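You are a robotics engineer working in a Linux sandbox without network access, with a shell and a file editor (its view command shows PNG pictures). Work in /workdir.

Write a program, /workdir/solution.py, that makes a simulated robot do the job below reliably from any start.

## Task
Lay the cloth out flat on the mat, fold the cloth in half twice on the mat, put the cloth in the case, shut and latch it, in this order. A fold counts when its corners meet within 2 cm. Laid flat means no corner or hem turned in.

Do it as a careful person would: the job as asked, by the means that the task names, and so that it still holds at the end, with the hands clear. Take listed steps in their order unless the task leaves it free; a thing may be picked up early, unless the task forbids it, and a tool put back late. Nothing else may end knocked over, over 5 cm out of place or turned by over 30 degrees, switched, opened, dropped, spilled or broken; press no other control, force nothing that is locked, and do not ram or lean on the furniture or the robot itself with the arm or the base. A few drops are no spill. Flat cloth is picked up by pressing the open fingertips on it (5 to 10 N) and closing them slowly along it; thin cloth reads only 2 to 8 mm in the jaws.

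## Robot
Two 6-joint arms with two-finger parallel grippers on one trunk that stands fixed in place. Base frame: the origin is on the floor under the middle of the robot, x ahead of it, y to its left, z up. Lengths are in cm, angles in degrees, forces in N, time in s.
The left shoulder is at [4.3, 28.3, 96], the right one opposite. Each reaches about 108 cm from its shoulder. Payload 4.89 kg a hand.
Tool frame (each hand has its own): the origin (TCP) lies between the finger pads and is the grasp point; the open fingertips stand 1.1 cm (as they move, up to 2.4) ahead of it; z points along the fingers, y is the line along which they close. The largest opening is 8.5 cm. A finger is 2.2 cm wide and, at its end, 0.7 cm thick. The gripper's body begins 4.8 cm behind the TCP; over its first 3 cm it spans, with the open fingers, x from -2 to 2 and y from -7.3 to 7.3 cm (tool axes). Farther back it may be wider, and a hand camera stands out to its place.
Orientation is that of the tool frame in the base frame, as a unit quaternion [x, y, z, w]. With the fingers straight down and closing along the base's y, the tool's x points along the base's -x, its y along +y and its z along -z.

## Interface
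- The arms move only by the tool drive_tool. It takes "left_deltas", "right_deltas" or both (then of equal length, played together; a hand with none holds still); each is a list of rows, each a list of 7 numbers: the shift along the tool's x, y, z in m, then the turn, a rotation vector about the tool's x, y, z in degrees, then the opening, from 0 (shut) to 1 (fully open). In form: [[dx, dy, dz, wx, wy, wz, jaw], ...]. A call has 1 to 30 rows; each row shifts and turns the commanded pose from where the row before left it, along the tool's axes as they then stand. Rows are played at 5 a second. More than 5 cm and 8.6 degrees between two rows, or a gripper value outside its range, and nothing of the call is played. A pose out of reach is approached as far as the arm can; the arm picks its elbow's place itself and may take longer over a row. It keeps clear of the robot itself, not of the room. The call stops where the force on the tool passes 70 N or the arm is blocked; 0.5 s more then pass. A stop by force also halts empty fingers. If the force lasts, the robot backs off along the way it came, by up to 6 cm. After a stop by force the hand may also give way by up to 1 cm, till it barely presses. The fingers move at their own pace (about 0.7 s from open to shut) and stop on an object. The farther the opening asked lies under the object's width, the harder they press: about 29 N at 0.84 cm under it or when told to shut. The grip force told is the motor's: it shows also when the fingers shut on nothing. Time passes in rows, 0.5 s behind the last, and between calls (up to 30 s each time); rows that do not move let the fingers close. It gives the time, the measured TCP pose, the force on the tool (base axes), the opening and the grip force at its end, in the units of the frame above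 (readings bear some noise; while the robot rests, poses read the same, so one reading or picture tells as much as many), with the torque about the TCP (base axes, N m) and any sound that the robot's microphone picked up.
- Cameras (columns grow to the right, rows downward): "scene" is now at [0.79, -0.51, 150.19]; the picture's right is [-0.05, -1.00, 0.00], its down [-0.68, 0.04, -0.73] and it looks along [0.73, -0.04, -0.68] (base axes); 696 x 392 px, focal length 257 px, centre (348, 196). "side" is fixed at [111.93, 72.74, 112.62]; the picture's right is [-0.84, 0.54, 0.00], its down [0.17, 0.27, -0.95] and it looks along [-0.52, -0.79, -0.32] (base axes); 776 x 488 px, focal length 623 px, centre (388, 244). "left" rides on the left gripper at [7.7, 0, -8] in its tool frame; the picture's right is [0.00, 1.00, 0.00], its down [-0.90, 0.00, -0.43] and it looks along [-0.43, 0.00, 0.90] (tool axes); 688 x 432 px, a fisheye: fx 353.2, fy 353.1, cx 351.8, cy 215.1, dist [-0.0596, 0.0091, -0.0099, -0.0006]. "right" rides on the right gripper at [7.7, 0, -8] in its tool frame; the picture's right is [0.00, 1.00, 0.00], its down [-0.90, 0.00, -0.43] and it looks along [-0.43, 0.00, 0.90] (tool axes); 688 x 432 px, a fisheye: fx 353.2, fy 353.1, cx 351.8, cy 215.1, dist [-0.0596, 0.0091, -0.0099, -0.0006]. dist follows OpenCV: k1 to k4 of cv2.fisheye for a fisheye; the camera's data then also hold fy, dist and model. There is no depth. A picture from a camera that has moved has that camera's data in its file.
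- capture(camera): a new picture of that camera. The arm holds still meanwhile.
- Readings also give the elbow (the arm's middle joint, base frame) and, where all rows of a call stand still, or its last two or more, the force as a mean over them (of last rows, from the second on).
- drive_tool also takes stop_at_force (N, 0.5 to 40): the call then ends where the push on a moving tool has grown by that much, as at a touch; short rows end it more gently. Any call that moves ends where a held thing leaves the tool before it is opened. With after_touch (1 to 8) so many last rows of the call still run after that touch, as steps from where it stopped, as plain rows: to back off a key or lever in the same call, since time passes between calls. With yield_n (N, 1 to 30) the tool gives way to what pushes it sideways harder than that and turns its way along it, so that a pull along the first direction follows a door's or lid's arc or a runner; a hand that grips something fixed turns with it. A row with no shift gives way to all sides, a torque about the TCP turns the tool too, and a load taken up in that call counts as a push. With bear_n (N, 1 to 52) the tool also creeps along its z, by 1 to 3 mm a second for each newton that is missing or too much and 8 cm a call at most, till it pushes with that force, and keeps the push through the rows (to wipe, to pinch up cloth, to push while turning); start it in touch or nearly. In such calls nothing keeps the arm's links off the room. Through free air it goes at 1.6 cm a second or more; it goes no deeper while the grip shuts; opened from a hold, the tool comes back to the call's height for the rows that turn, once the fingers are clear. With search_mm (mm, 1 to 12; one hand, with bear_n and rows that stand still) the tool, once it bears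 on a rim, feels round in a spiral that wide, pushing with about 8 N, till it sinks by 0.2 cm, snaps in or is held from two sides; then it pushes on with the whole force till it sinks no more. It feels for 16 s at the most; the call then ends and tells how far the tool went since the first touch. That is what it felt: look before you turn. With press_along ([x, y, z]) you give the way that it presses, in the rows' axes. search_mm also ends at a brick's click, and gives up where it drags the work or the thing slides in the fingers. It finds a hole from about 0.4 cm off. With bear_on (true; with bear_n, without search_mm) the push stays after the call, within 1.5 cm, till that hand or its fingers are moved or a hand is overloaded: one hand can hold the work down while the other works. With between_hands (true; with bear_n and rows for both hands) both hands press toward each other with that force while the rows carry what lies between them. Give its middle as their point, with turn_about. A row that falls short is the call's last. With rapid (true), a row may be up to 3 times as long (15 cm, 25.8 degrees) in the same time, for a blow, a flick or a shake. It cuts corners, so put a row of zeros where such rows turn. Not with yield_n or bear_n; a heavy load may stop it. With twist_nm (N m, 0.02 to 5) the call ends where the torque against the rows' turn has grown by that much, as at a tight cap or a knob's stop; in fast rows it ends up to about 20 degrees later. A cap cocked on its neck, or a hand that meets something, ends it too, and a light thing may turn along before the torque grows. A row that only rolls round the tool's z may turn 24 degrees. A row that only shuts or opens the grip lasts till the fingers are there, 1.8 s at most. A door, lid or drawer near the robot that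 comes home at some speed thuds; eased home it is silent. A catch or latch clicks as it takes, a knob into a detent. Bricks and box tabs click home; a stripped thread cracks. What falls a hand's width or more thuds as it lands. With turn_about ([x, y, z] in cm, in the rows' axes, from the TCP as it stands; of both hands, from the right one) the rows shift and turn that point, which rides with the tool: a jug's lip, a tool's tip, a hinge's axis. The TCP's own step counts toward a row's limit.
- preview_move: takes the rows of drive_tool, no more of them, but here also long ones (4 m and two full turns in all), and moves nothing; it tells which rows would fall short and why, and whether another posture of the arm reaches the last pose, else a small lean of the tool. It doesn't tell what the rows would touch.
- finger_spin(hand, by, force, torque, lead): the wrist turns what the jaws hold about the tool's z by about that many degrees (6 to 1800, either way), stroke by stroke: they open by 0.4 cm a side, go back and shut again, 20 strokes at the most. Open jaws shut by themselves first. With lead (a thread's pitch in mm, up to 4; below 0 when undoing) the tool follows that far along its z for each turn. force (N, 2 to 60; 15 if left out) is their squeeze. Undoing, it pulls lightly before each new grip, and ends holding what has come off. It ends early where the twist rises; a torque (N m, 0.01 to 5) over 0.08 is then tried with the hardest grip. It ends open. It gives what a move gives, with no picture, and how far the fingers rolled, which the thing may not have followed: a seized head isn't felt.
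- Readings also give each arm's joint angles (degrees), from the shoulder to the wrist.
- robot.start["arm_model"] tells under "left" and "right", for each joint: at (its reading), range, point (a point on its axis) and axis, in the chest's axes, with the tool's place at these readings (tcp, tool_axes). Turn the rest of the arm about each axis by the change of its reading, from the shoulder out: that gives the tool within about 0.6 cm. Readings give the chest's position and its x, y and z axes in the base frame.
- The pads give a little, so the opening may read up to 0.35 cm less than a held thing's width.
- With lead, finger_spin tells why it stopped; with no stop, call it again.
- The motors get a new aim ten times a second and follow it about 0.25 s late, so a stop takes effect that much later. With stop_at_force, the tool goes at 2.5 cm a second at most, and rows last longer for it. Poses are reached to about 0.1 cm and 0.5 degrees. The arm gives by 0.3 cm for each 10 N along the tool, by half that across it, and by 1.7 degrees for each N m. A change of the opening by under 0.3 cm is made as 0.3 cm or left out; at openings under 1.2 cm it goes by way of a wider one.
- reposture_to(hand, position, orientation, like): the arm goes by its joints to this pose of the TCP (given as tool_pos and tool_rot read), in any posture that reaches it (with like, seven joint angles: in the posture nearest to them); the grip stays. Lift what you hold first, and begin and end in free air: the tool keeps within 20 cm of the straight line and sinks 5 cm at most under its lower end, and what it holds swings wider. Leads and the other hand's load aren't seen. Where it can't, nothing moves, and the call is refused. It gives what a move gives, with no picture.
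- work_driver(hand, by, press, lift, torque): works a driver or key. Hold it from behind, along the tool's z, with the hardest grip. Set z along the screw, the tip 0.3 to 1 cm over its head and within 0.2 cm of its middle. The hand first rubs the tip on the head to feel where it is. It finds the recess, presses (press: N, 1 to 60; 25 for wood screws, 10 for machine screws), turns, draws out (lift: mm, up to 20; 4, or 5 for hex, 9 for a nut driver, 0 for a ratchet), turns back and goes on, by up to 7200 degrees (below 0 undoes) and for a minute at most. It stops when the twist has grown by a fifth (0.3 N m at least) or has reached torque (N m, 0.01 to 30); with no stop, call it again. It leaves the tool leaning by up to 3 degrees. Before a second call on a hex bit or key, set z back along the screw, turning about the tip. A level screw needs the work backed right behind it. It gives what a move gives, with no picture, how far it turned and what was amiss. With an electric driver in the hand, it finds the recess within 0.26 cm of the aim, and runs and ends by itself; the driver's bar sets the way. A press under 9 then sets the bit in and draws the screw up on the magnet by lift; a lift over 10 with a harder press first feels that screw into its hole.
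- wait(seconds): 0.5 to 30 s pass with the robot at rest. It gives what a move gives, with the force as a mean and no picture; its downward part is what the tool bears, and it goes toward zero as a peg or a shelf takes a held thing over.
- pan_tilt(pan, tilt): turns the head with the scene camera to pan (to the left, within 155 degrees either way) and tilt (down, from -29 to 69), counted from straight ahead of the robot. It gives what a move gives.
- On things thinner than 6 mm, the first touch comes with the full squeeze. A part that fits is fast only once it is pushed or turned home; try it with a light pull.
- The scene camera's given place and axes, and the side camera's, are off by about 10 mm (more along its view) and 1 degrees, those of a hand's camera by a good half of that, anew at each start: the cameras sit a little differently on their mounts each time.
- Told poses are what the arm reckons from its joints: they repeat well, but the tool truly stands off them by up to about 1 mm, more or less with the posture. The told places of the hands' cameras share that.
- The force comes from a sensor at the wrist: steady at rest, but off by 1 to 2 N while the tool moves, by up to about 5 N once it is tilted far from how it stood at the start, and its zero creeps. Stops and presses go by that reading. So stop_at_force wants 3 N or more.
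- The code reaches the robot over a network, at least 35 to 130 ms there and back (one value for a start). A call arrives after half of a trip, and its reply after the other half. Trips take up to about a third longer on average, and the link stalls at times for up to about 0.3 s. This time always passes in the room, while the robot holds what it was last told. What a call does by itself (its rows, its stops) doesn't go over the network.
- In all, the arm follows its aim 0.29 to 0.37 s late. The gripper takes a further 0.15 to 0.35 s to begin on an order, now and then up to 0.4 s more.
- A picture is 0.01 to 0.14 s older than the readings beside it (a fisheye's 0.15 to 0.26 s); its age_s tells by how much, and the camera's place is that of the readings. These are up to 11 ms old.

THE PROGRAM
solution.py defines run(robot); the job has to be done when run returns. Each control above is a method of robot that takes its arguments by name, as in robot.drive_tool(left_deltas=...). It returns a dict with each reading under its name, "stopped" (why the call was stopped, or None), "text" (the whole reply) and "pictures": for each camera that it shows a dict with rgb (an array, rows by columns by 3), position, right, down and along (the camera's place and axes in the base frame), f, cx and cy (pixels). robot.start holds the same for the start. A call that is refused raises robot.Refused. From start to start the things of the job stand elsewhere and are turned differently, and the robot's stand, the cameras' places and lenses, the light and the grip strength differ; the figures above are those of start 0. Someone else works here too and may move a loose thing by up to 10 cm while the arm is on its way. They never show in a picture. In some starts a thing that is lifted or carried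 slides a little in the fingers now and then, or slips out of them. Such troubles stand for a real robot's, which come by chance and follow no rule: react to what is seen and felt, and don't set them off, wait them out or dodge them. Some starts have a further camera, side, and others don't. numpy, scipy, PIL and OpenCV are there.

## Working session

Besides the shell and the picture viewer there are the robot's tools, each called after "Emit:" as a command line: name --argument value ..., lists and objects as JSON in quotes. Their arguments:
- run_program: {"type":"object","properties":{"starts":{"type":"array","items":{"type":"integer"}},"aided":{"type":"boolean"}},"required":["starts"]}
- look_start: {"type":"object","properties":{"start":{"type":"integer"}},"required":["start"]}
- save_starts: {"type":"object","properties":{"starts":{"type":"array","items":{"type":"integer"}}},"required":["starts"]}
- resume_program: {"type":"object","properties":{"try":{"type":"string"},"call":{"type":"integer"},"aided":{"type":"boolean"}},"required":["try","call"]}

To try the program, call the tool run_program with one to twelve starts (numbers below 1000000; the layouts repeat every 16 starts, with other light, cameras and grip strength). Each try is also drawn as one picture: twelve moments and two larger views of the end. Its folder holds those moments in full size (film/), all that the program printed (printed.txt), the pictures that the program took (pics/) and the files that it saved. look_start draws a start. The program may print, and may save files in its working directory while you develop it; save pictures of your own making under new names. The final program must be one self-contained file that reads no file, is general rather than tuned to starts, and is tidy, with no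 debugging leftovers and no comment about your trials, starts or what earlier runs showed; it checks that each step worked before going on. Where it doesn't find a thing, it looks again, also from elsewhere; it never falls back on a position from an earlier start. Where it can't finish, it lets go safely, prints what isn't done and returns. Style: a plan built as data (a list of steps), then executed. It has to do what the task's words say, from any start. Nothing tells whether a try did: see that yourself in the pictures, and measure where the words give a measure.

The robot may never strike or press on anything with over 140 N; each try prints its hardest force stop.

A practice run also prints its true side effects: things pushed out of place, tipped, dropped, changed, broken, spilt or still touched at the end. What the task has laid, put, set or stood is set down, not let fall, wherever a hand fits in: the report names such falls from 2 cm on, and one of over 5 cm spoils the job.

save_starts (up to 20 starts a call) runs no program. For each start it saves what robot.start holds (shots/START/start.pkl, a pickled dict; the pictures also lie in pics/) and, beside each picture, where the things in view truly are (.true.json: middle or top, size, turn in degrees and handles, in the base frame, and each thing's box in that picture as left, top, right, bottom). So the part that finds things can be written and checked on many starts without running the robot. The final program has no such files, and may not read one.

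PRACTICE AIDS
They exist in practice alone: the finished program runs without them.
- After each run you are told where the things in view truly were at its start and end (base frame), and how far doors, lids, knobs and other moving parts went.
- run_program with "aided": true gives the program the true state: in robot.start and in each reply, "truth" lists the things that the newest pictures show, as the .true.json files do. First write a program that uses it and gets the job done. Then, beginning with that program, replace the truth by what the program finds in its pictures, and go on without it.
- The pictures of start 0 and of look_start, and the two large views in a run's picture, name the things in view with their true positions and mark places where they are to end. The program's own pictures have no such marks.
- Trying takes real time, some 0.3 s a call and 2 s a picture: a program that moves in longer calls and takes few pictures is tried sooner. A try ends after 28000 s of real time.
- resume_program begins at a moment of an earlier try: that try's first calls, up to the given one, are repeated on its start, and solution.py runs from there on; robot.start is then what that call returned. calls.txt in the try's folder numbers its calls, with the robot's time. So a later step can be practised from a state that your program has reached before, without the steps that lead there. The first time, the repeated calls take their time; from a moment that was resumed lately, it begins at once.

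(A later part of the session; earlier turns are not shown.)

View /tmp/m.png

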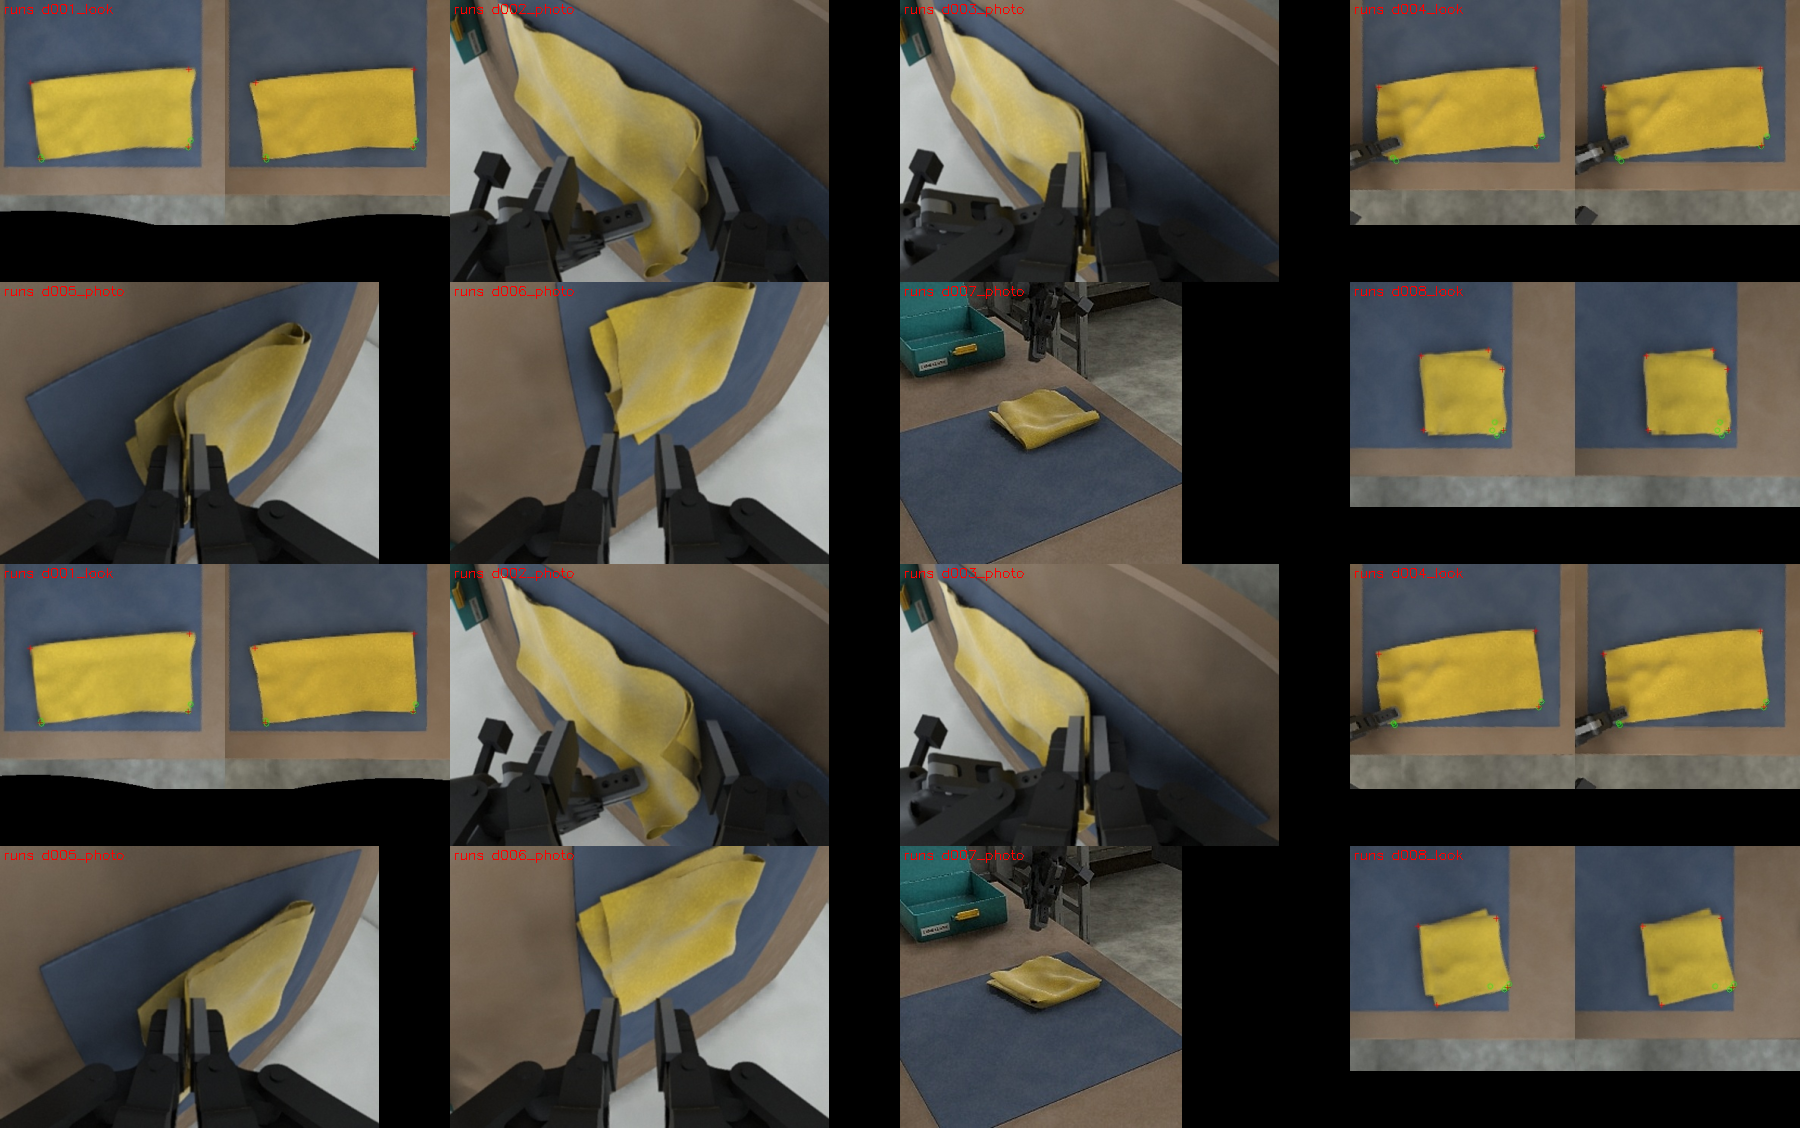

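```bash
cd /workdir/dev && wc -l p*.py dbg.py && cat p8_fold.py && cat e40.py
```

```text
  174 p1_geometry.py
   90 p2_motion.py
  323 p3_vision.py
  120 p4_survey.py
  165 p5_shape.py
  209 p6_grips.py
  126 p7_spread.py
  177 p8_fold.py
  228 p9_case.py
   76 dbg.py
 1688 total
# ---------------------------------------------------------------- folding and stowing

END_INSET = 6.5                # from the strip's open corner to the finger that takes its end
END_DEPTH = 2.7
DRAW = 1.5                     # how far the strip is drawn toward the turning hand


def fold_first(job):
    """Lift the near hem, trail half of the cloth onto the mat, and lay the held hem back on the free one."""
    hands, mat = job.hands, job.mat
    shape = current_shape(job)
    if not lies_flat(job, shape):
        raise Rumpled("the cloth no longer lies flat")
    corners = shape.corners()
    take_edges(job, hem_edges(corners[0], corners[3]), 1, HEM_INSET)
    span, hem = hand_span(job), near_line(job)
    far = hem + job.side - 1.5
    hang_abreast(job, (hem + 10, 0, job.side + 1, 0), span)
    carry(job, abreast(job, [(hem - 5, 0, job.side + 0.5, -20)], span), 10)
    DBG.photo(job); DBG.cloth("hanging"); DBG.log("hand z", hands.pose("left")[2])  #DBG
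    carry(job, abreast(job, [(hem - 3, 0, job.side - 1.5, -25), (hem + 9, 0, job.side - 6, -25), (far - 5, 0, 8, 0),
                             (far, 0, 5, 0)], span), 10)
    carry(job, abreast(job, [(hem + 19, 0, 8.5, 0), (hem + 13, 0, 9.5, 8)], span), 9)

    views = job.eyes.look(*HANDS)
    lower = Shape(job, views, Grid(mat.place(hem, 0), (14, 44), 0.1))
    ends = lower.quad()[[0, 3]]
    DBG.cloth("half laid"); DBG.log("ends", ends.ravel()); DBG.top("hemboth", lower.grid, mat.z + 0.2, views, ends)  #DBG
    if abs(distance(*ends) - job.side) > 1.8:
        raise Rumpled("the free hem does not lie straight")
    along, middle = unit(ends[0] - ends[1]), ends.mean(axis=0)
    inward = -across(along)
    edges = {hand: (middle + SIDE[hand] * span / 2 * along, inward) for hand in HANDS}
    dragged = job.side - 1.2 - (far - mat.local(ends)[:, 0])     # the more is held, the farther the free hem follows
    held = dict(zip(HANDS, np.clip(dragged, 1.3, SCOOP_DEPTH + 0.3)))
    carry(job, {hand: [pose(edges[hand][0] + (held[hand] + back) * inward, mat.z + height,
                            bearing(inward) - 90 * SIDE[hand], lean * inward)
                       for back, height, lean in ((5, 6.5, 38), (1.3, 3.5, 48), (0.1, 1.5, 50))] for hand in HANDS}, 7)
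    slip_off(job, -inward, *HANDS)
    DBG.photo(job); DBG.cloth("laid"); DBG.log("held", dragged)  #DBG
    iron(job, edges)
    job.shape = look_at_cloth(job, middle + job.side / 4 * inward)
    if not lies_folded(job, job.shape, 1):
        raise Rumpled("the first fold is not true")


def turning_hand(job):
    """The hand that makes the second fold, from its own end of the strip."""
    return "left" if job.mat.centre[1] > -2.5 else "right"


def strip_end(shape, hand):
    """The open corner at a hand's end of the strip, and the ways from there along the strip and to its crease."""
    corners = shape.corners()
    inward = SIDE[hand] * unit(corners[3] - corners[0])
    return corners[0 if hand == "left" else 3], inward, SIDE[hand] * across(inward)


def edge_pose(tip, inward, along, lean, slant, opening=0.0, roll=0.0):
    """Jaws round a raised edge with the lower fingertip at a point; they lean inward and slant along the edge."""
    c, s = heading(lean)
    down, up, along = np.append(s * inward, -c), np.append(c * inward, s), np.append(along, 0)
    c, s = heading(slant)
    z, x = c * down + s * along, s * down - c * along
    c, s = heading(roll)
    up, x = c * up + s * x, c * x - s * up
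    return pose_of(tip + opening / 2 * up + (tip_retreat(opening) - TIP) * z, np.column_stack([x, np.cross(z, x), z]))


def take_strip_end(job, shape, hand):
    """Take both layers at the strip's end, which the other hand raises by the crease; give the hand's slant."""
    hands, helper, z = job.hands, OTHER[hand], job.mat.z
    corner, inward, along = strip_end(shape, hand)
    edge = shape.edge_near(corner + END_INSET * along, inward)
    last = np.append(edge + (job.side - DRAW - END_DEPTH) * inward, z + 1.5)
    slant = next((slant for slant in range(0, 40, 2)
                  if hands.arm[hand].slack(edge_pose(last, inward, along, -42, slant)) > 2.5), 40)

    def at(depth, height, opening, aside=0.0, roll=0.0):
        tip = np.append(edge + depth * inward + aside * along, z + height)
        return edge_pose(tip, inward, along, 45, slant, opening, roll)

    job.travel({hand: at(-8, 8, 7)}, {hand: 7.0})
    crease = shape.edge_near(corner + job.side / 2 * along + 6 * inward, -along)
    inset = (crease - shape.edge_near(crease - 1.5 * along - 6 * inward, inward)) @ inward
    grip = take_edges(job, {helper: (crease, -along)}, 2, inset)[helper]

    def raised(height):
        return pose(grip.point - 0.18 * height * along, z + height, grip.yaw, -max(25, np.linalg.norm(grip.lean)) * inward)

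    entry = 8.0 - END_INSET
    hands.go({helper: raised(5), hand: at(-2.5, 1.1, 7, entry, 30)}, 10)
    hands.go({hand: at(END_DEPTH, 1.0, 7, entry, 30)}, 6)
    DBG.cloth("in")  #DBG
    hands.go({hand: at(END_DEPTH, 0.8, 7, entry - 1.5, 15), helper: pose(grip.point + 0.5 * along, z + 1.0, grip.yaw, raised(0)[4:])}, 5)
    hands.go({hand: at(END_DEPTH, 0.7, 5.5)}, 4, {hand: 5.5})
    DBG.photo(job, hand); DBG.cloth("slid")  #DBG
    shares = np.maximum(np.linspace(1, -0.4, 8), 0)
    hands.play({hand: [at(END_DEPTH, 0.7, 5.5 * share) for share in shares[:-1]]}, {hand: 5.5 * shares[1:]})
    DBG.photo(job, hand); DBG.cloth("shut"); DBG.log("END GRIP", hands.width(hand), "slant", slant)  #DBG
    hands.set_opening({helper: 2.5})
    hands.go({helper: [shifted(raised(7), *(2 * inward)), shifted(raised(16), *(12 * inward))]})
    if hands.width(hand) < hands.empty[hand] + 0.14:
        slip_off(job, -inward, hand)
        raise Trouble("the fingers did not get both layers")
    carry(job, {hand: at(END_DEPTH - DRAW, 1.0, 0)}, 6)
    return slant


def fold_second(job):
    """Take one end of the strip, draw it straight, and turn it over onto the other end."""
    hands, hand = job.hands, turning_hand(job)
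    shape = current_shape(job)
    if not lies_folded(job, shape, 1):
        raise Rumpled("the cloth no longer lies folded")
    length = side_lengths(shape.corners())[3]
    slant = take_strip_end(job, shape, hand)
    start = hands.pose(hand)[:2]
    shape = look_at_cloth(job, shape.middle, [OTHER[hand]])
    corner, back, along = strip_end(shape, OTHER[hand])
    corner = shape.corner_near(corner, back, along)
    held = length - (start - corner) @ back
    inset = (start - shape.edge_near(start - 3 * back - END_INSET * along, along)) @ along
    DBG.log("held", round(held, 2), "inset", round(inset, 2), corner, length)  #DBG
    if not 0.5 < held < 4.5:
        raise Rumpled("the strip does not lie straight")
    job.rest(OTHER[hand])
    goal = corner + inset * along + (held + 0.2) * back
    stations = ((0.04, 4, 32), (0.25, 8.5, 10), (0.52, 9.5, -12), (0.76, 6.5, -30), (0.94, 3.5, -40), (1, 1.6, -42))
    carry(job, {hand: [edge_pose(np.append(start + share * (goal - start), job.mat.z + height), -back, along, lean, slant)
                       for share, height, lean in stations]}, 7)
    DBG.photo(job, hand); DBG.cloth("over")  #DBG
    slip_off(job, -back, hand)
    DBG.photo(job, hand); DBG.photo(job); DBG.cloth("laid")  #DBG
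    iron(job, {hand: (corner + 1.8 * along, back)}, 5.0)
    job.shape = look_at_cloth(job, corner + job.side / 4 * (back + along), [hand])
    if not lies_folded(job, job.shape, 2):
        raise Rumpled("the second fold is not true")


def stow_cloth(job):
    """Scoop up the folded cloth by its last crease and trail it over a side wall into the case."""
    hands = job.hands
    shape = current_shape(job)
    if not lies_folded(job, shape, 2):
        raise Rumpled("the cloth no longer lies folded")
    corner, inward, along = strip_end(shape, turning_hand(job))
    crease = shape.edge_near(corner + job.side / 4 * along, inward)
    job.rest("left")
    find_case(job)
    case = job.case
    grip = take_edges(job, {"right": (crease, inward)}, 4)["right"]
    DBG.cloth("scooped"); DBG.photo(job, "right")  #DBG
    yaw = wrap(case.yaw - 180)
    tail = heading(bearing(inward) + yaw - grip.yaw)
    drop = job.side / 2 - HELD

    def inside(back, height, lean=0.0):
        return pose(case.centre + back * tail, case.z + 0.4 + height, yaw, lean * tail)

    carry(job, {"right": [pose(grip.point + ahead * inward, job.mat.z + height, grip.yaw)
                          for ahead, height in ((1, 4), (4, drop - 1), (5, drop + 3))]}, 8)
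    DBG.cloth("hanging"); DBG.photo(job)  #DBG
    entry = inside(CASE_HALF + 3, drop + 3, 10)
    carry(job, {"right": [at_height(hands.pose("right"), job.safe_z - 6), at_height(entry, job.safe_z - 6)]}, 15)
    check_case_in_place(job)
    end = HELD - job.side / 4 + 0.5
    carry(job, {"right": [entry, inside(5, 9.5, 20), inside(end + 2, 6, 22), inside(end, 2.0, 20)]}, 7)
    DBG.photo(job); DBG.cloth("set down")  #DBG
    hands.set_opening({"right": 2.0})
    hands.go({"right": [inside(end - 1.5, 6, 20), inside(end - 1.5, 11, 10)]}, 7)
    DBG.photo(job)  #DBG
    job.travel({"right": job.view_pose(case.centre, 30, yaw)}, {"right": FULL_OPENING})
    shape = Shape(job, job.eyes.look("right"), Grid(case.centre, 30, 0.15), case.z + 1.0)
    DBG.cloth("stowed"); DBG.top("stowed", shape.grid, case.z + 1, shape.views, [], [case.box_corners()[[0, 2, 6, 4]]]); DBG.log("in case", shape.area, side_lengths(shape.corners()), outside_hull(shape.contour, case.box_corners()[:, :2]).max())  #DBG
    if shape.area < 0.15 * job.side ** 2 or outside_hull(shape.contour, case.box_corners()[:, :2]).max() > 0.5:
        raise Rumpled("the cloth does not lie in the case")

def pick():
    for i in range(99):
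        try: os.close(os.open('/tmp/lock%d'%i,os.O_CREAT|os.O_EXCL)); return i
        except FileExistsError: pass
def run(robot):
    global END_INSET,END_DEPTH
    END_INSET,END_DEPTH=[(1.8,2.7),(0.8,2.3)][pick()]
    job=DBG.load(DBG.wrap(robot),'/workdir/runs/036_start9/state_3_472.pkl'); DBG.most=1; DBG.calls=508; DBG.stop_at=5
    execute(job,4)
```

```bash
cd /workdir/dev && cat p6_grips.py
```

```text
# ---------------------------------------------------------------- taking hold of the cloth

LAYER = 0.08                   # the cloth's thickness under a fingertip
SCOOP_DEPTH = 3.1              # how much of an edge is bent up into the jaws


class Grip:
    """How the fingers close on the lying cloth; they meet at a point, closing along a way.

    A pinch presses both fingertips on the cloth and takes its top layer alone.  A scoop sets
    one fingertip on the table outside an edge and slides it to the other, which waits on the
    cloth; the hand leans so that both touch, and all layers are bent up into the jaws.
    """

    def __init__(self, job, hand, point, way, width, layers=0):
        self.point, self.way, self.width, self.layers, self.z = point, way, width, layers, job.mat.z
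        arm = job.hands.arm[hand]
        options = []
        for self.yaw in wrap(bearing(way) + np.array([90, -90])):
            self.lean = np.zeros(2)
            leans = [arm.within_reach(self.stance(opening), heading(self.yaw)) - self.stance(opening)
                     for opening in (width, 0)]
            self.lean = max(leans, key=np.linalg.norm)[4:]
            if np.linalg.norm(self.lean) < 35 and arm.can_roll(self.stance(0)):
                options.append((abs(self.yaw + 60 * SIDE[hand]), self.yaw, self.lean))
        if not options:
            raise Trouble(f"the cloth is out of the {hand} hand's reach")
        _, self.yaw, self.lean = min(options, key=lambda option: option[0])

    @classmethod
    def scoop(cls, job, hand, edge, inward, layers=1):
        depth = SCOOP_DEPTH + (0.7 if layers > 2 else 0)
        return cls(job, hand, edge + depth * inward, inward, depth + 0.7, layers)

    def stance(self, opening):
        """The hand's pose while the jaws are so far open."""
        retreat = tip_retreat(opening)
        if not self.layers:
            return pose(self.point, self.z - retreat, self.yaw, self.lean)
        tilt = min(self.layers * LAYER / (opening + FINGER), np.radians(max(4, 2 * self.layers)))
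        return pose(self.point - (opening / 2 - retreat * tilt) * self.way,
                    self.z - retreat + (opening / 2 + FINGER) * tilt, self.yaw,
                    self.lean + np.degrees(tilt) * self.way)


def look_closely(job, grips):
    """Bring the hands over their grips; give the silhouette that each one sees there."""
    above = {hand: shifted(grip.stance(grip.width), z=10) for hand, grip in grips.items()}
    openings = dict.fromkeys(grips, 7.0)
    if all(distance(job.hands.pose(hand)[:2], above[hand][:2]) < 6 for hand in grips):
        job.hands.go(above, openings=openings)
    else:
        job.travel(above, openings)
    views = dict(zip(grips, job.eyes.look(*grips)))
    return {hand: Shape(job, [views[hand]], Grid(grips[hand].point, 20, 0.1)) for hand in grips}


def close_grips(job, grips):
    """Press the fingertips down and close them slowly; tell whether all hands hold the cloth."""
    hands = job.hands
    first = {hand: grip.stance(grip.width) for hand, grip in grips.items()}
    hands.go({hand: [shifted(step, z=3.5), shifted(step, z=0.7)] for hand, step in first.items()},
             openings={hand: grip.width for hand, grip in grips.items()})
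    scooping = any(grip.layers for grip in grips.values())
    press = {"bear_n": 20 if scooping else 10, "bear_on": True}
    hands.play({hand: [hands.pose(hand)] * 8 for hand in grips}, **press)
    DBG.log("  landed", [(np.round(hands.pose(k)[2] - first[k][2], 2), hands.reading[k + "_ft_torque"]) for k in grips])  #DBG
    shares = np.maximum(np.linspace(0.9, -0.3, 13), 0)
    tracks = {}
    for hand, grip in grips.items():
        sunk = hands.pose(hand)[2] - first[hand][2]
        sway = (0 if scooping else 0.06) * heading(grip.yaw)    # a row that stood still would wait for the jaws
        tracks[hand] = [shifted(grip.stance(share * grip.width), *(row % 2 * sway), z=sunk)
                        for row, share in enumerate(shares)]
    hands.play(tracks, {hand: shares * grip.width for hand, grip in grips.items()}, **press)
    hands.trace({hand: [shifted(hands.pose(hand), z=1.5)] for hand in grips}, 6)
    DBG.log("GRIP", [(k, g.layers, g.width, np.round(g.point, 1), hands.width(k), hands.holds(k)) for k, g in grips.items()])  #DBG
    return all(hands.width(hand) > hands.empty[hand] + 0.1 for hand in grips)


def put_back(job, grips):
    """Undo grips: open the fingers the way they closed, and lift them off."""
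    shares = np.linspace(0, 1, 7)
    for hand, grip in grips.items():
        job.hands.go({hand: shifted(grip.stance(0), z=0.4)}, 8)
        press = {} if grip.layers else {"bear_n": 8}
        job.hands.play({hand: [shifted(grip.stance(share * grip.width), z=0.3) for share in shares]},
                       {hand: shares * grip.width}, **press)
        job.hands.go({hand: shifted(job.hands.pose(hand), z=5)})


def clear_of_step(job, edge, inward):
    """Whether a scoop here stays clear of the mat's edge, which would stop the sliding finger."""
    corners = [edge + ahead * inward + aside * across(inward) for ahead in (-1.6, SCOOP_DEPTH) for aside in (-1.3, 1.3)]
    return len(set(job.mat.overhang(np.array(corners)) < 0)) == 1


def take_tip(job, hand, shape, tip, top_layer=False):
    """Take a jutting tip by a scoop or a pinch; after a miss, in another way."""
    def grip_at(tip, inward, inset):
        if inset is None and clear_of_step(job, tip, inward):
            return Grip.scoop(job, hand, tip, inward, 1.3)
        inset = inset or 2.8
        return Grip(job, hand, tip + inset * inward, across(inward), 1.35 * inset)

    inward = shape.inward(tip)
    for inset in (3.3, 4.2, None) if top_layer else (None, 3.3, 4.2):
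        close = look_closely(job, {hand: grip_at(tip, inward, inset)})[hand]
        DBG.top("close", close.grid, job.mat.z, close.views, [tip] + close.tips(), [])  #DBG
        seen = close.tip_near(tip, 3.0)
        tip = close.edge_near(tip, inward) if seen is None else seen
        if close_grips(job, {hand: grip_at(tip, inward, inset)}):
            return
    raise Trouble("the fingers did not get hold of the cloth")


def take_edges(job, edges, layers, inset=None):
    """Scoop up edges, given by a point and the way inward for each hand, where a close look shows them.

    With an inset, each hand takes its edge so far from the outer end.
    """
    def grips_at(edges):
        return {hand: Grip.scoop(job, hand, point, inward, layers) for hand, (point, inward) in edges.items()}

    seen = {}
    for hand, close in look_closely(job, grips_at(edges)).items():
        point, inward = edges[hand]
        outward = SIDE[hand] * across(inward)
        if inset:
            point = close.edge_near(point + 1.5 * inward + inset * outward, -outward) - 1.5 * inward - inset * outward
        point = close.edge_near(point, inward)
        DBG.log("  edge", hand, np.round(edges[hand][0], 1), np.round(point - edges[hand][0], 2))  #DBG
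        if distance(point, edges[hand][0]) > 2:
            DBG.top("lost", close.grid, job.mat.z, close.views, [point], [])  #DBG
            raise Trouble("the cloth's edge is no longer there")
        seen[hand] = point, inward
    grips = grips_at(seen)
    if not close_grips(job, grips):
        put_back(job, grips)
        raise Trouble("the fingers did not get hold of the cloth")
    return grips


def carry(job, routes, speed=15.0):
    """Move the cloth, and make sure that it is still held."""
    job.hands.go(routes, speed)
    if not all(map(job.hands.holds, routes)):
        raise Rumpled("the cloth slipped out of the fingers")


def let_go(job, *hands):
    job.hands.set_opening(dict.fromkeys(hands, 3.0))
    job.hands.go({hand: shifted(job.hands.pose(hand), z=7) for hand in hands}, 10)


def slip_off(job, way, *hands):
    """Open the leaning hands a little and draw them off the laid edge, along a way."""
    job.hands.set_opening(dict.fromkeys(hands, 1.6))
    now = {hand: job.hands.pose(hand) for hand in hands}
    job.hands.go({hand: [shifted(step, *(4 * way), z=0.5), shifted(step, *(5 * way), z=5)]
                  for hand, step in now.items()}, 7)


def iron(job, edges, length=SCOOP_DEPTH + 0.4):
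    """Pin the cloth behind each edge with one fingertip, and stroke the edge flat with the other."""
    hands = job.hands
    starts = {}
    for hand, (edge, inward) in edges.items():
        yaw = bearing(inward) + 90
        yaw = hands.pose(hand)[3] + wrap(yaw - hands.pose(hand)[3], 180)
        starts[hand] = hands.arm[hand].within_reach(pose(edge + length * inward, job.mat.z, yaw), heading(yaw))
    hands.go({hand: [shifted(start, z=4), shifted(start, z=0.9)] for hand, start in starts.items()},
             openings=dict.fromkeys(edges, 0))
    hands.play({hand: [hands.pose(hand)] * 6 for hand in edges}, bear_n=7)
    openings = np.minimum(np.arange(1, 9) / 7, 1) * (length - 0.3)
    hands.play({hand: [shifted(hands.pose(hand), *(-opening / 2 * inward), z=-tip_retreat(opening))
                       for opening in openings] for hand, (_, inward) in edges.items()},
               dict.fromkeys(edges, openings), bear_n=7)
    hands.go({hand: shifted(hands.pose(hand), z=5) for hand in edges})


def abreast(job, stations, span):
    """Routes for both hands side by side, through stations (x, y, height, lean) over the mat."""
    mat = job.mat
    return {hand: [pose(mat.place(x, y + SIDE[hand] * span / 2), mat.z + height, mat.yaw - 90 * SIDE[hand],
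                        lean * heading(mat.yaw)) for x, y, height, lean in stations] for hand in HANDS}


def hang_abreast(job, station, span):
    """Lift the cloth by both hands and swing them side by side to a station."""
    now = {hand: job.hands.pose(hand) for hand in HANDS}
    goal = {hand: route[0] for hand, route in abreast(job, [station], span).items()}
    line = (now["left"] - now["right"])[:2]
    routes = {hand: [] for hand in HANDS}
    for share in np.linspace(0, 1, 6)[1:]:
        steps = {hand: now[hand] + share * (goal[hand] - now[hand]) for hand in HANDS}
        middle = (steps["left"] + steps["right"])[:2] / 2
        half = heading(bearing(line) + share * wrap(job.mat.yaw + 90 - bearing(line))) / 2
        half *= (1 - share) * np.linalg.norm(line) + share * span
        for hand, step in steps.items():
            z = now[hand][2] + min(2 * share, 1) * (goal[hand][2] - now[hand][2])
            routes[hand].append(pose(middle + SIDE[hand] * half, z, step[3], step[4:]))
    carry(job, routes, 14)


def hand_span(job):
    return distance(job.hands.pose("left")[:2], job.hands.pose("right")[:2])
```

```bash
cd /workdir/dev && cat p7_spread.py p5_shape.py
```

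```text
# ---------------------------------------------------------------- laying the cloth out

MARGIN = 2.0                   # from the mat's near edge to the laid cloth
HEM_INSET = 1.3                # from a corner to the middle of the finger that takes it
HELD = 2.5                     # how much of a scooped hem is usually in the jaws


def near_line(job):
    return MARGIN - job.mat.size[0] / 2


def trail_out(job):
    """Hang the cloth from the left hand and trail it toward the left; give its shape and far tip."""
    hands, mat = job.hands, job.mat
    start, end = mat.place(-7, -5), mat.place(-7, 31)
    carry(job, {"left": [at_height(hands.pose("left"), mat.z + 28), pose(start, mat.z + 37, -90)]}, 18)
    hands.wait()
    carry(job, {"left": [pose(start + (0, 4), mat.z + 31, -90), pose(end - (0, 8), mat.z + 4, -90),
                         pose(end, mat.z + 1.5, -90)]}, 13)
    shape = look_at_cloth(job, end - (0, 27), ["right"])
    return shape, shape.contour[np.argmax(np.linalg.norm(shape.contour - end, axis=1))]


def lay_away(job, longest, drop):
    """Hang the cloth taut between both hands and trail it onto the mat, away from the robot."""
    hands = job.hands
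    start, y = near_line(job) - 4.5, np.clip(-job.mat.centre[1], -3, 3)
    hang_abreast(job, (start, y, drop + 2, 0), min(hand_span(job), longest - 4))
    pull = np.append(across(heading(job.mat.yaw)), np.zeros(4)) * (longest - hand_span(job)) / 2
    hands.touch({hand: hands.pose(hand) + SIDE[hand] * pull for hand in HANDS}, 3.0)
    DBG.log("STRETCHED", round(hand_span(job), 1), hands.width("left"), hands.width("right")); DBG.photo(job)  #DBG
    end = near_line(job) + drop + 1
    carry(job, abreast(job, [(start + 3, y, drop - 4, 0), (end - 7, y, 4, 0), (end, y, 1.5, 0)], hand_span(job) - 0.5), 10)


def open_up(job, shape):
    """From a heap to a cloth that lies open, with a free hem toward the robot.

    Trailed from any point, the cloth's far tip is a corner.  Held at both and trailed again,
    it shows a neighbour of that corner nearest to the robot.
    """
    hands = job.hands
    tip = (shape.tips() or [shape.contour[0]])[0]
    job.rest("right")
    for _ in range(4):
        take_tip(job, "left", shape, tip)
        shape, tip = trail_out(job)
        DBG.log("LENGTH", round(distance(tip, hands.pose("left")[:2]), 1))  #DBG
        if distance(tip, hands.pose("left")[:2]) > 0.95 * job.side:
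            break
        job.rest("right")
        let_go(job, "left")
    else:
        raise Trouble("no corner of the cloth came free")
    take_tip(job, "right", shape, tip)
    lay_away(job, min(hand_span(job) + 4, 1.3 * job.side), 0.82 * job.side)
    let_go(job, "left")
    held = hands.pose("right")[:2]
    shape = look_at_cloth(job, held + (-10, 17), ["left"])
    if shape.area > 0.8 * job.side ** 2:
        let_go(job, "right")
        return
    take_tip(job, "left", shape, shape.contour[np.argmin(shape.contour[:, 0])], top_layer=True)
    lay_by_corners(job)


def lay_by_corners(job):
    lay_away(job, job.side - 2, job.side - 2)
    let_go(job, *HANDS)


def free_hem(job, shape):
    """The left and right ends of a straight, whole hem that faces the robot, or None."""
    for left, right in sorted(((a, b) for a in shape.tips() for b in shape.tips() if a[1] > b[1]),
                              key=lambda ends: ends[0][0] + ends[1][0]):
        along = unit(left - right)
        if abs(distance(left, right) - job.side) > 1.8 or along[1] < 0.6 or (shape.middle - left) @ across(along) > 0:
            continue
        bulge = shape.gaps(np.linspace(left, right, 20)).max()
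        DBG.log("hem?", np.round(left, 1), np.round(right, 1), round(bulge, 1), round(shape.squareness(left)), round(shape.squareness(right)))  #DBG
        if bulge < 2.0 and max(shape.squareness(left), shape.squareness(right)) < 25:
            return left, right
    return None


def hem_edges(left, right):
    """The places on a hem where the two hands take it, corners and all."""
    along = unit(left - right)
    return {"left": (left - HEM_INSET * along, -across(along)), "right": (right + HEM_INSET * along, -across(along))}


def lay_by_hem(job, edges):
    """Scoop up a hem with both hands and trail the cloth onto the mat, toward the robot."""
    mat = job.mat
    take_edges(job, edges, 1, HEM_INSET)
    span, hem = hand_span(job), near_line(job)
    hang_abreast(job, (hem + job.side + 3, 0, job.side + 1, 20), span)
    job.hands.wait()
    DBG.photo(job)  #DBG
    carry(job, abreast(job, [(hem + job.side - 6, 0, job.side - 6, 25), (hem + 9.5, 0, 4.5, 42),
                             (hem + HELD, 0, 1.4, 48)], span), 9)
    slip_off(job, -heading(mat.yaw), *HANDS)
    iron(job, {hand: (mat.place(hem, SIDE[hand] * span / 2), heading(mat.yaw)) for hand in HANDS})


def spread_cloth(job):
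    """Lay the cloth out flat on the mat."""
    shape = current_shape(job)
    for _ in range(8):
        if lies_flat(job, shape):
            job.side, job.shape = side_lengths(shape.corners()).mean(), shape
            return
        hem = free_hem(job, shape) if shape.area > 0.7 * job.side ** 2 else None
        if hem and all(clear_of_step(job, *edge) for edge in hem_edges(*hem).values()):
            lay_by_hem(job, hem_edges(*hem))
        elif shape.area > 0.7 * job.side ** 2:
            corners = shape.quad()
            take_tip(job, "left", shape, corners[0])
            take_tip(job, "right", shape, corners[3])
            lay_by_corners(job)
        else:
            open_up(job, shape)
        shape = look_at_cloth(job, job.mat.place(-3, 0))
    raise Trouble("the cloth would not lie flat")


# ---------------------------------------------------------------- the cloth as it is seen

class Shape:
    """The cloth's silhouette at one level, as all given views agree on it."""

    def __init__(self, job, views, grid, z=None):
        self.grid, self.views = grid, views
        z = z or job.mat.z + 0.2
        kinds = np.array([view.from_above(grid, z) for view in views])
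        for view, layer in zip(views, kinds):
            latch = job.case.place(LATCH_FRONT + 1.2, 0, LATCH_HEIGHT + 0.6)
            near = np.linalg.norm(grid.points - view.shadow(latch[None] - view.position, z), axis=2) < 3.8
            layer[near & (layer == YELLOW)] = UNSEEN
        kinds[(kinds == TABLE) & (job.mat.overhang(grid.points) < -1)] = OTHER_THING
        bare = ((kinds == TABLE) | (kinds == MAT)).any(axis=0)
        yellow = (kinds == YELLOW).any(axis=0) & ~bare
        streak = int(np.ceil(0.4 / grid.cell))
        self.mask = largest_patch(~thick(~yellow, streak) & ~bare)
        self.hidden = thick(~bare & ~self.mask, streak)
        self.contour = grid.place(outline(self.mask))
        self.points = grid.points[self.mask]
        self.area = len(self.points) * grid.cell ** 2

    @property
    def middle(self):
        return self.points.mean(axis=0)

    def inward(self, point, radius=4.0):
        """From a point of the outline into the cloth."""
        return unit(self.points[np.linalg.norm(self.points - point, axis=1) < radius].mean(axis=0) - point)

    def angles(self, radius):
        """The angle that the cloth fills round each point of the outline."""
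        cells = int(round(radius / self.grid.cell))
        disc = cv2.getStructuringElement(cv2.MORPH_ELLIPSE, (2 * cells + 1,) * 2).astype(np.float32)
        filled = cv2.filter2D((self.hidden | self.mask).astype(np.float32), -1, disc / disc.sum())
        return 360 * filled[tuple(outline(self.mask).T)]

    def tips(self):
        """The outline's jutting points, the sharpest first."""
        if not self.area:
            return []
        score = self.angles(1.5) + self.angles(4.5)
        tips = []
        for index in np.argsort(score):
            if score[index] < 300 and all(distance(self.contour[index], tip) > 4 for tip in tips):
                tips.append(self.contour[index])
        return tips

    def tip_near(self, point, within):
        """The jutting point that is nearest to a given one, or None."""
        tips = [tip for tip in self.tips() if distance(tip, point) < within]
        return min(tips, key=lambda tip: distance(tip, point), default=None)

    def edge_near(self, point, inward):
        """Where a finger that passes the point on its way inward meets the cloth."""
        offsets = self.points - point
        depths = offsets[np.abs(offsets @ across(inward)) < 1.1] @ inward
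        depths = depths[np.abs(depths) < 4]
        if not len(depths) or depths.min() < -3.8:
            raise Trouble("the cloth is no longer where it was")
        return point + depths.min() * inward

    def corner_near(self, point, *ways):
        """A corner near the point, from where the outline begins along two ways that lead into the cloth."""
        offsets = self.contour[np.linalg.norm(self.contour - point, axis=1) < 5] - point
        if not len(offsets):
            raise Trouble("the cloth is no longer where it was")
        return point + sum(np.percentile(offsets @ way, 10) * way for way in ways)

    def squareness(self, corner):
        """How many degrees the outline round a corner is off a right angle."""
        index = np.argmin(np.linalg.norm(self.contour - corner, axis=1))
        return max(abs(self.angles(radius)[index] - 92) for radius in (2.0, 4.5))

    def box(self):
        """The corners of the smallest rectangle round the cloth: near left, far left, far right, near right."""
        centre, size, yaw = cv2.minAreaRect(self.contour.astype(np.float32))
        ahead = heading(wrap(yaw, 90))
        axes = np.array([ahead, across(ahead)])
        half = np.abs((self.contour - centre) @ axes.T).max(axis=0)
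        return centre + np.array([(-1, 1), (1, 1), (1, -1), (-1, -1)]) * half @ axes

    def quad(self):
        """The points of the outline that reach farthest into the corners of its box."""
        box = self.box()
        diagonals = [unit(box[i] - box[i - 1]) + unit(box[i] - box[i - 3]) for i in range(4)]
        return np.array([self.contour[np.argmax(self.contour @ way)] for way in diagonals])

    def corners(self):
        """Where straight lines along the four sides cross, in the order of the box."""
        box = self.box()
        lines = []
        for start, end in zip(box, np.roll(box, -1, axis=0)):
            along, length = unit(end - start), distance(start, end)
            way, out = (self.contour - start) @ along, (self.contour - start) @ across(along)
            own = (np.abs(way / length - 0.5) < 0.38) & (out > -4)
            slope, offset = np.polyfit(way[own], out[own], 1) if own.sum() > 5 else (0, 0)
            normal = across(along) - slope * along
            lines.append([*normal, normal @ start + offset])
        pairs = np.stack([lines, np.roll(lines, 1, axis=0)], axis=1)
        return np.linalg.solve(pairs[..., :2], pairs[..., 2:])[..., 0]

    def gaps(self, points):
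        """How far each of the points is from the outline."""
        return np.array([np.linalg.norm(self.contour - point, axis=1).min() for point in points])


def side_lengths(corners):
    """The lengths of the left, far, right and near sides."""
    return np.linalg.norm(corners - np.roll(corners, -1, axis=0), axis=1)


def look_at_cloth(job, point, hands=HANDS):
    """The cloth's shape, seen from two sides by the hands that are free."""
    views = []
    spots = {hand: [point + (-2, 13 * SIDE[hand])] for hand in hands}
    if len(hands) == 1:
        spots[hands[0]].append(point + (-4, 1 * SIDE[hands[0]]))
    for turn in range(3 - len(hands)):
        job.travel({hand: job.view_pose(spots[hand][turn], 36) for hand in hands}, dict.fromkeys(hands, FULL_OPENING))
        views += job.eyes.look(*hands)
    shape = Shape(job, views, Grid(point, (60, 76), 0.15))
    if shape.area < 50:
        raise Trouble("the cloth is not where it was")
    DBG.cloth("look"); DBG.log("area", round(shape.area))  #DBG
    DBG.top("look", Grid(shape.middle, 40, 0.12), job.mat.z, views, shape.tips(), [])  #DBG
    return shape


def current_shape(job):
    """The cloth's shape as last seen or, if that is out of date, found anew from the head camera on."""
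    shape, job.shape = job.shape, None
    if shape:
        return shape
    job.rest(*HANDS)
    for view in head_views(job):
        rough = Shape(job, [view], Grid(job.mat.place(8, 0), (76, 130), 0.5))
        if rough.area > 40:
            return look_at_cloth(job, rough.middle, HANDS if abs(rough.middle[1]) < 25 else
                                 ["left" if rough.middle[1] > 0 else "right"])
    raise Trouble("the cloth is nowhere to be seen")


def lies_flat(job, shape):
    """Whether the silhouette is a whole square on the mat, with no corner or hem turned in."""
    corners = shape.corners()
    sides = side_lengths(corners)
    diagonals = np.linalg.norm(corners[:2] - corners[2:], axis=1)
    DBG.log("flat?", sides, diagonals, "gaps", shape.gaps(corners), "hem", np.abs(outside_hull(shape.contour, corners)).max().round(2), "over", job.mat.overhang(shape.contour).max().round(1))  #DBG
    return (sides.min() > 0.8 * job.side and np.ptp(sides) < 1.2 and np.ptp(diagonals) < 2.0
            and shape.gaps(corners).max() < 0.8 and np.abs(outside_hull(shape.contour, corners)).max() < 0.9
            and job.mat.overhang(shape.contour).max() < 0)


def lies_folded(job, shape, folds):
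    """Whether the silhouette is that of the square folded so often with its corners together."""
    corners = shape.corners()
    wanted = job.side / np.array([2, folds, 2, folds])
    excess = side_lengths(corners) - wanted
    DBG.log("folded?", folds, excess, "gaps", shape.gaps(corners), "out", outside_hull(shape.contour, corners).max().round(2))  #DBG
    return (-1.5 < excess.min() and excess.max() < 2.0 and shape.gaps(corners).max() < 1.5
            and outside_hull(shape.contour, corners).max() < 1.3 and job.mat.overhang(shape.contour).max() < 0.5)
```

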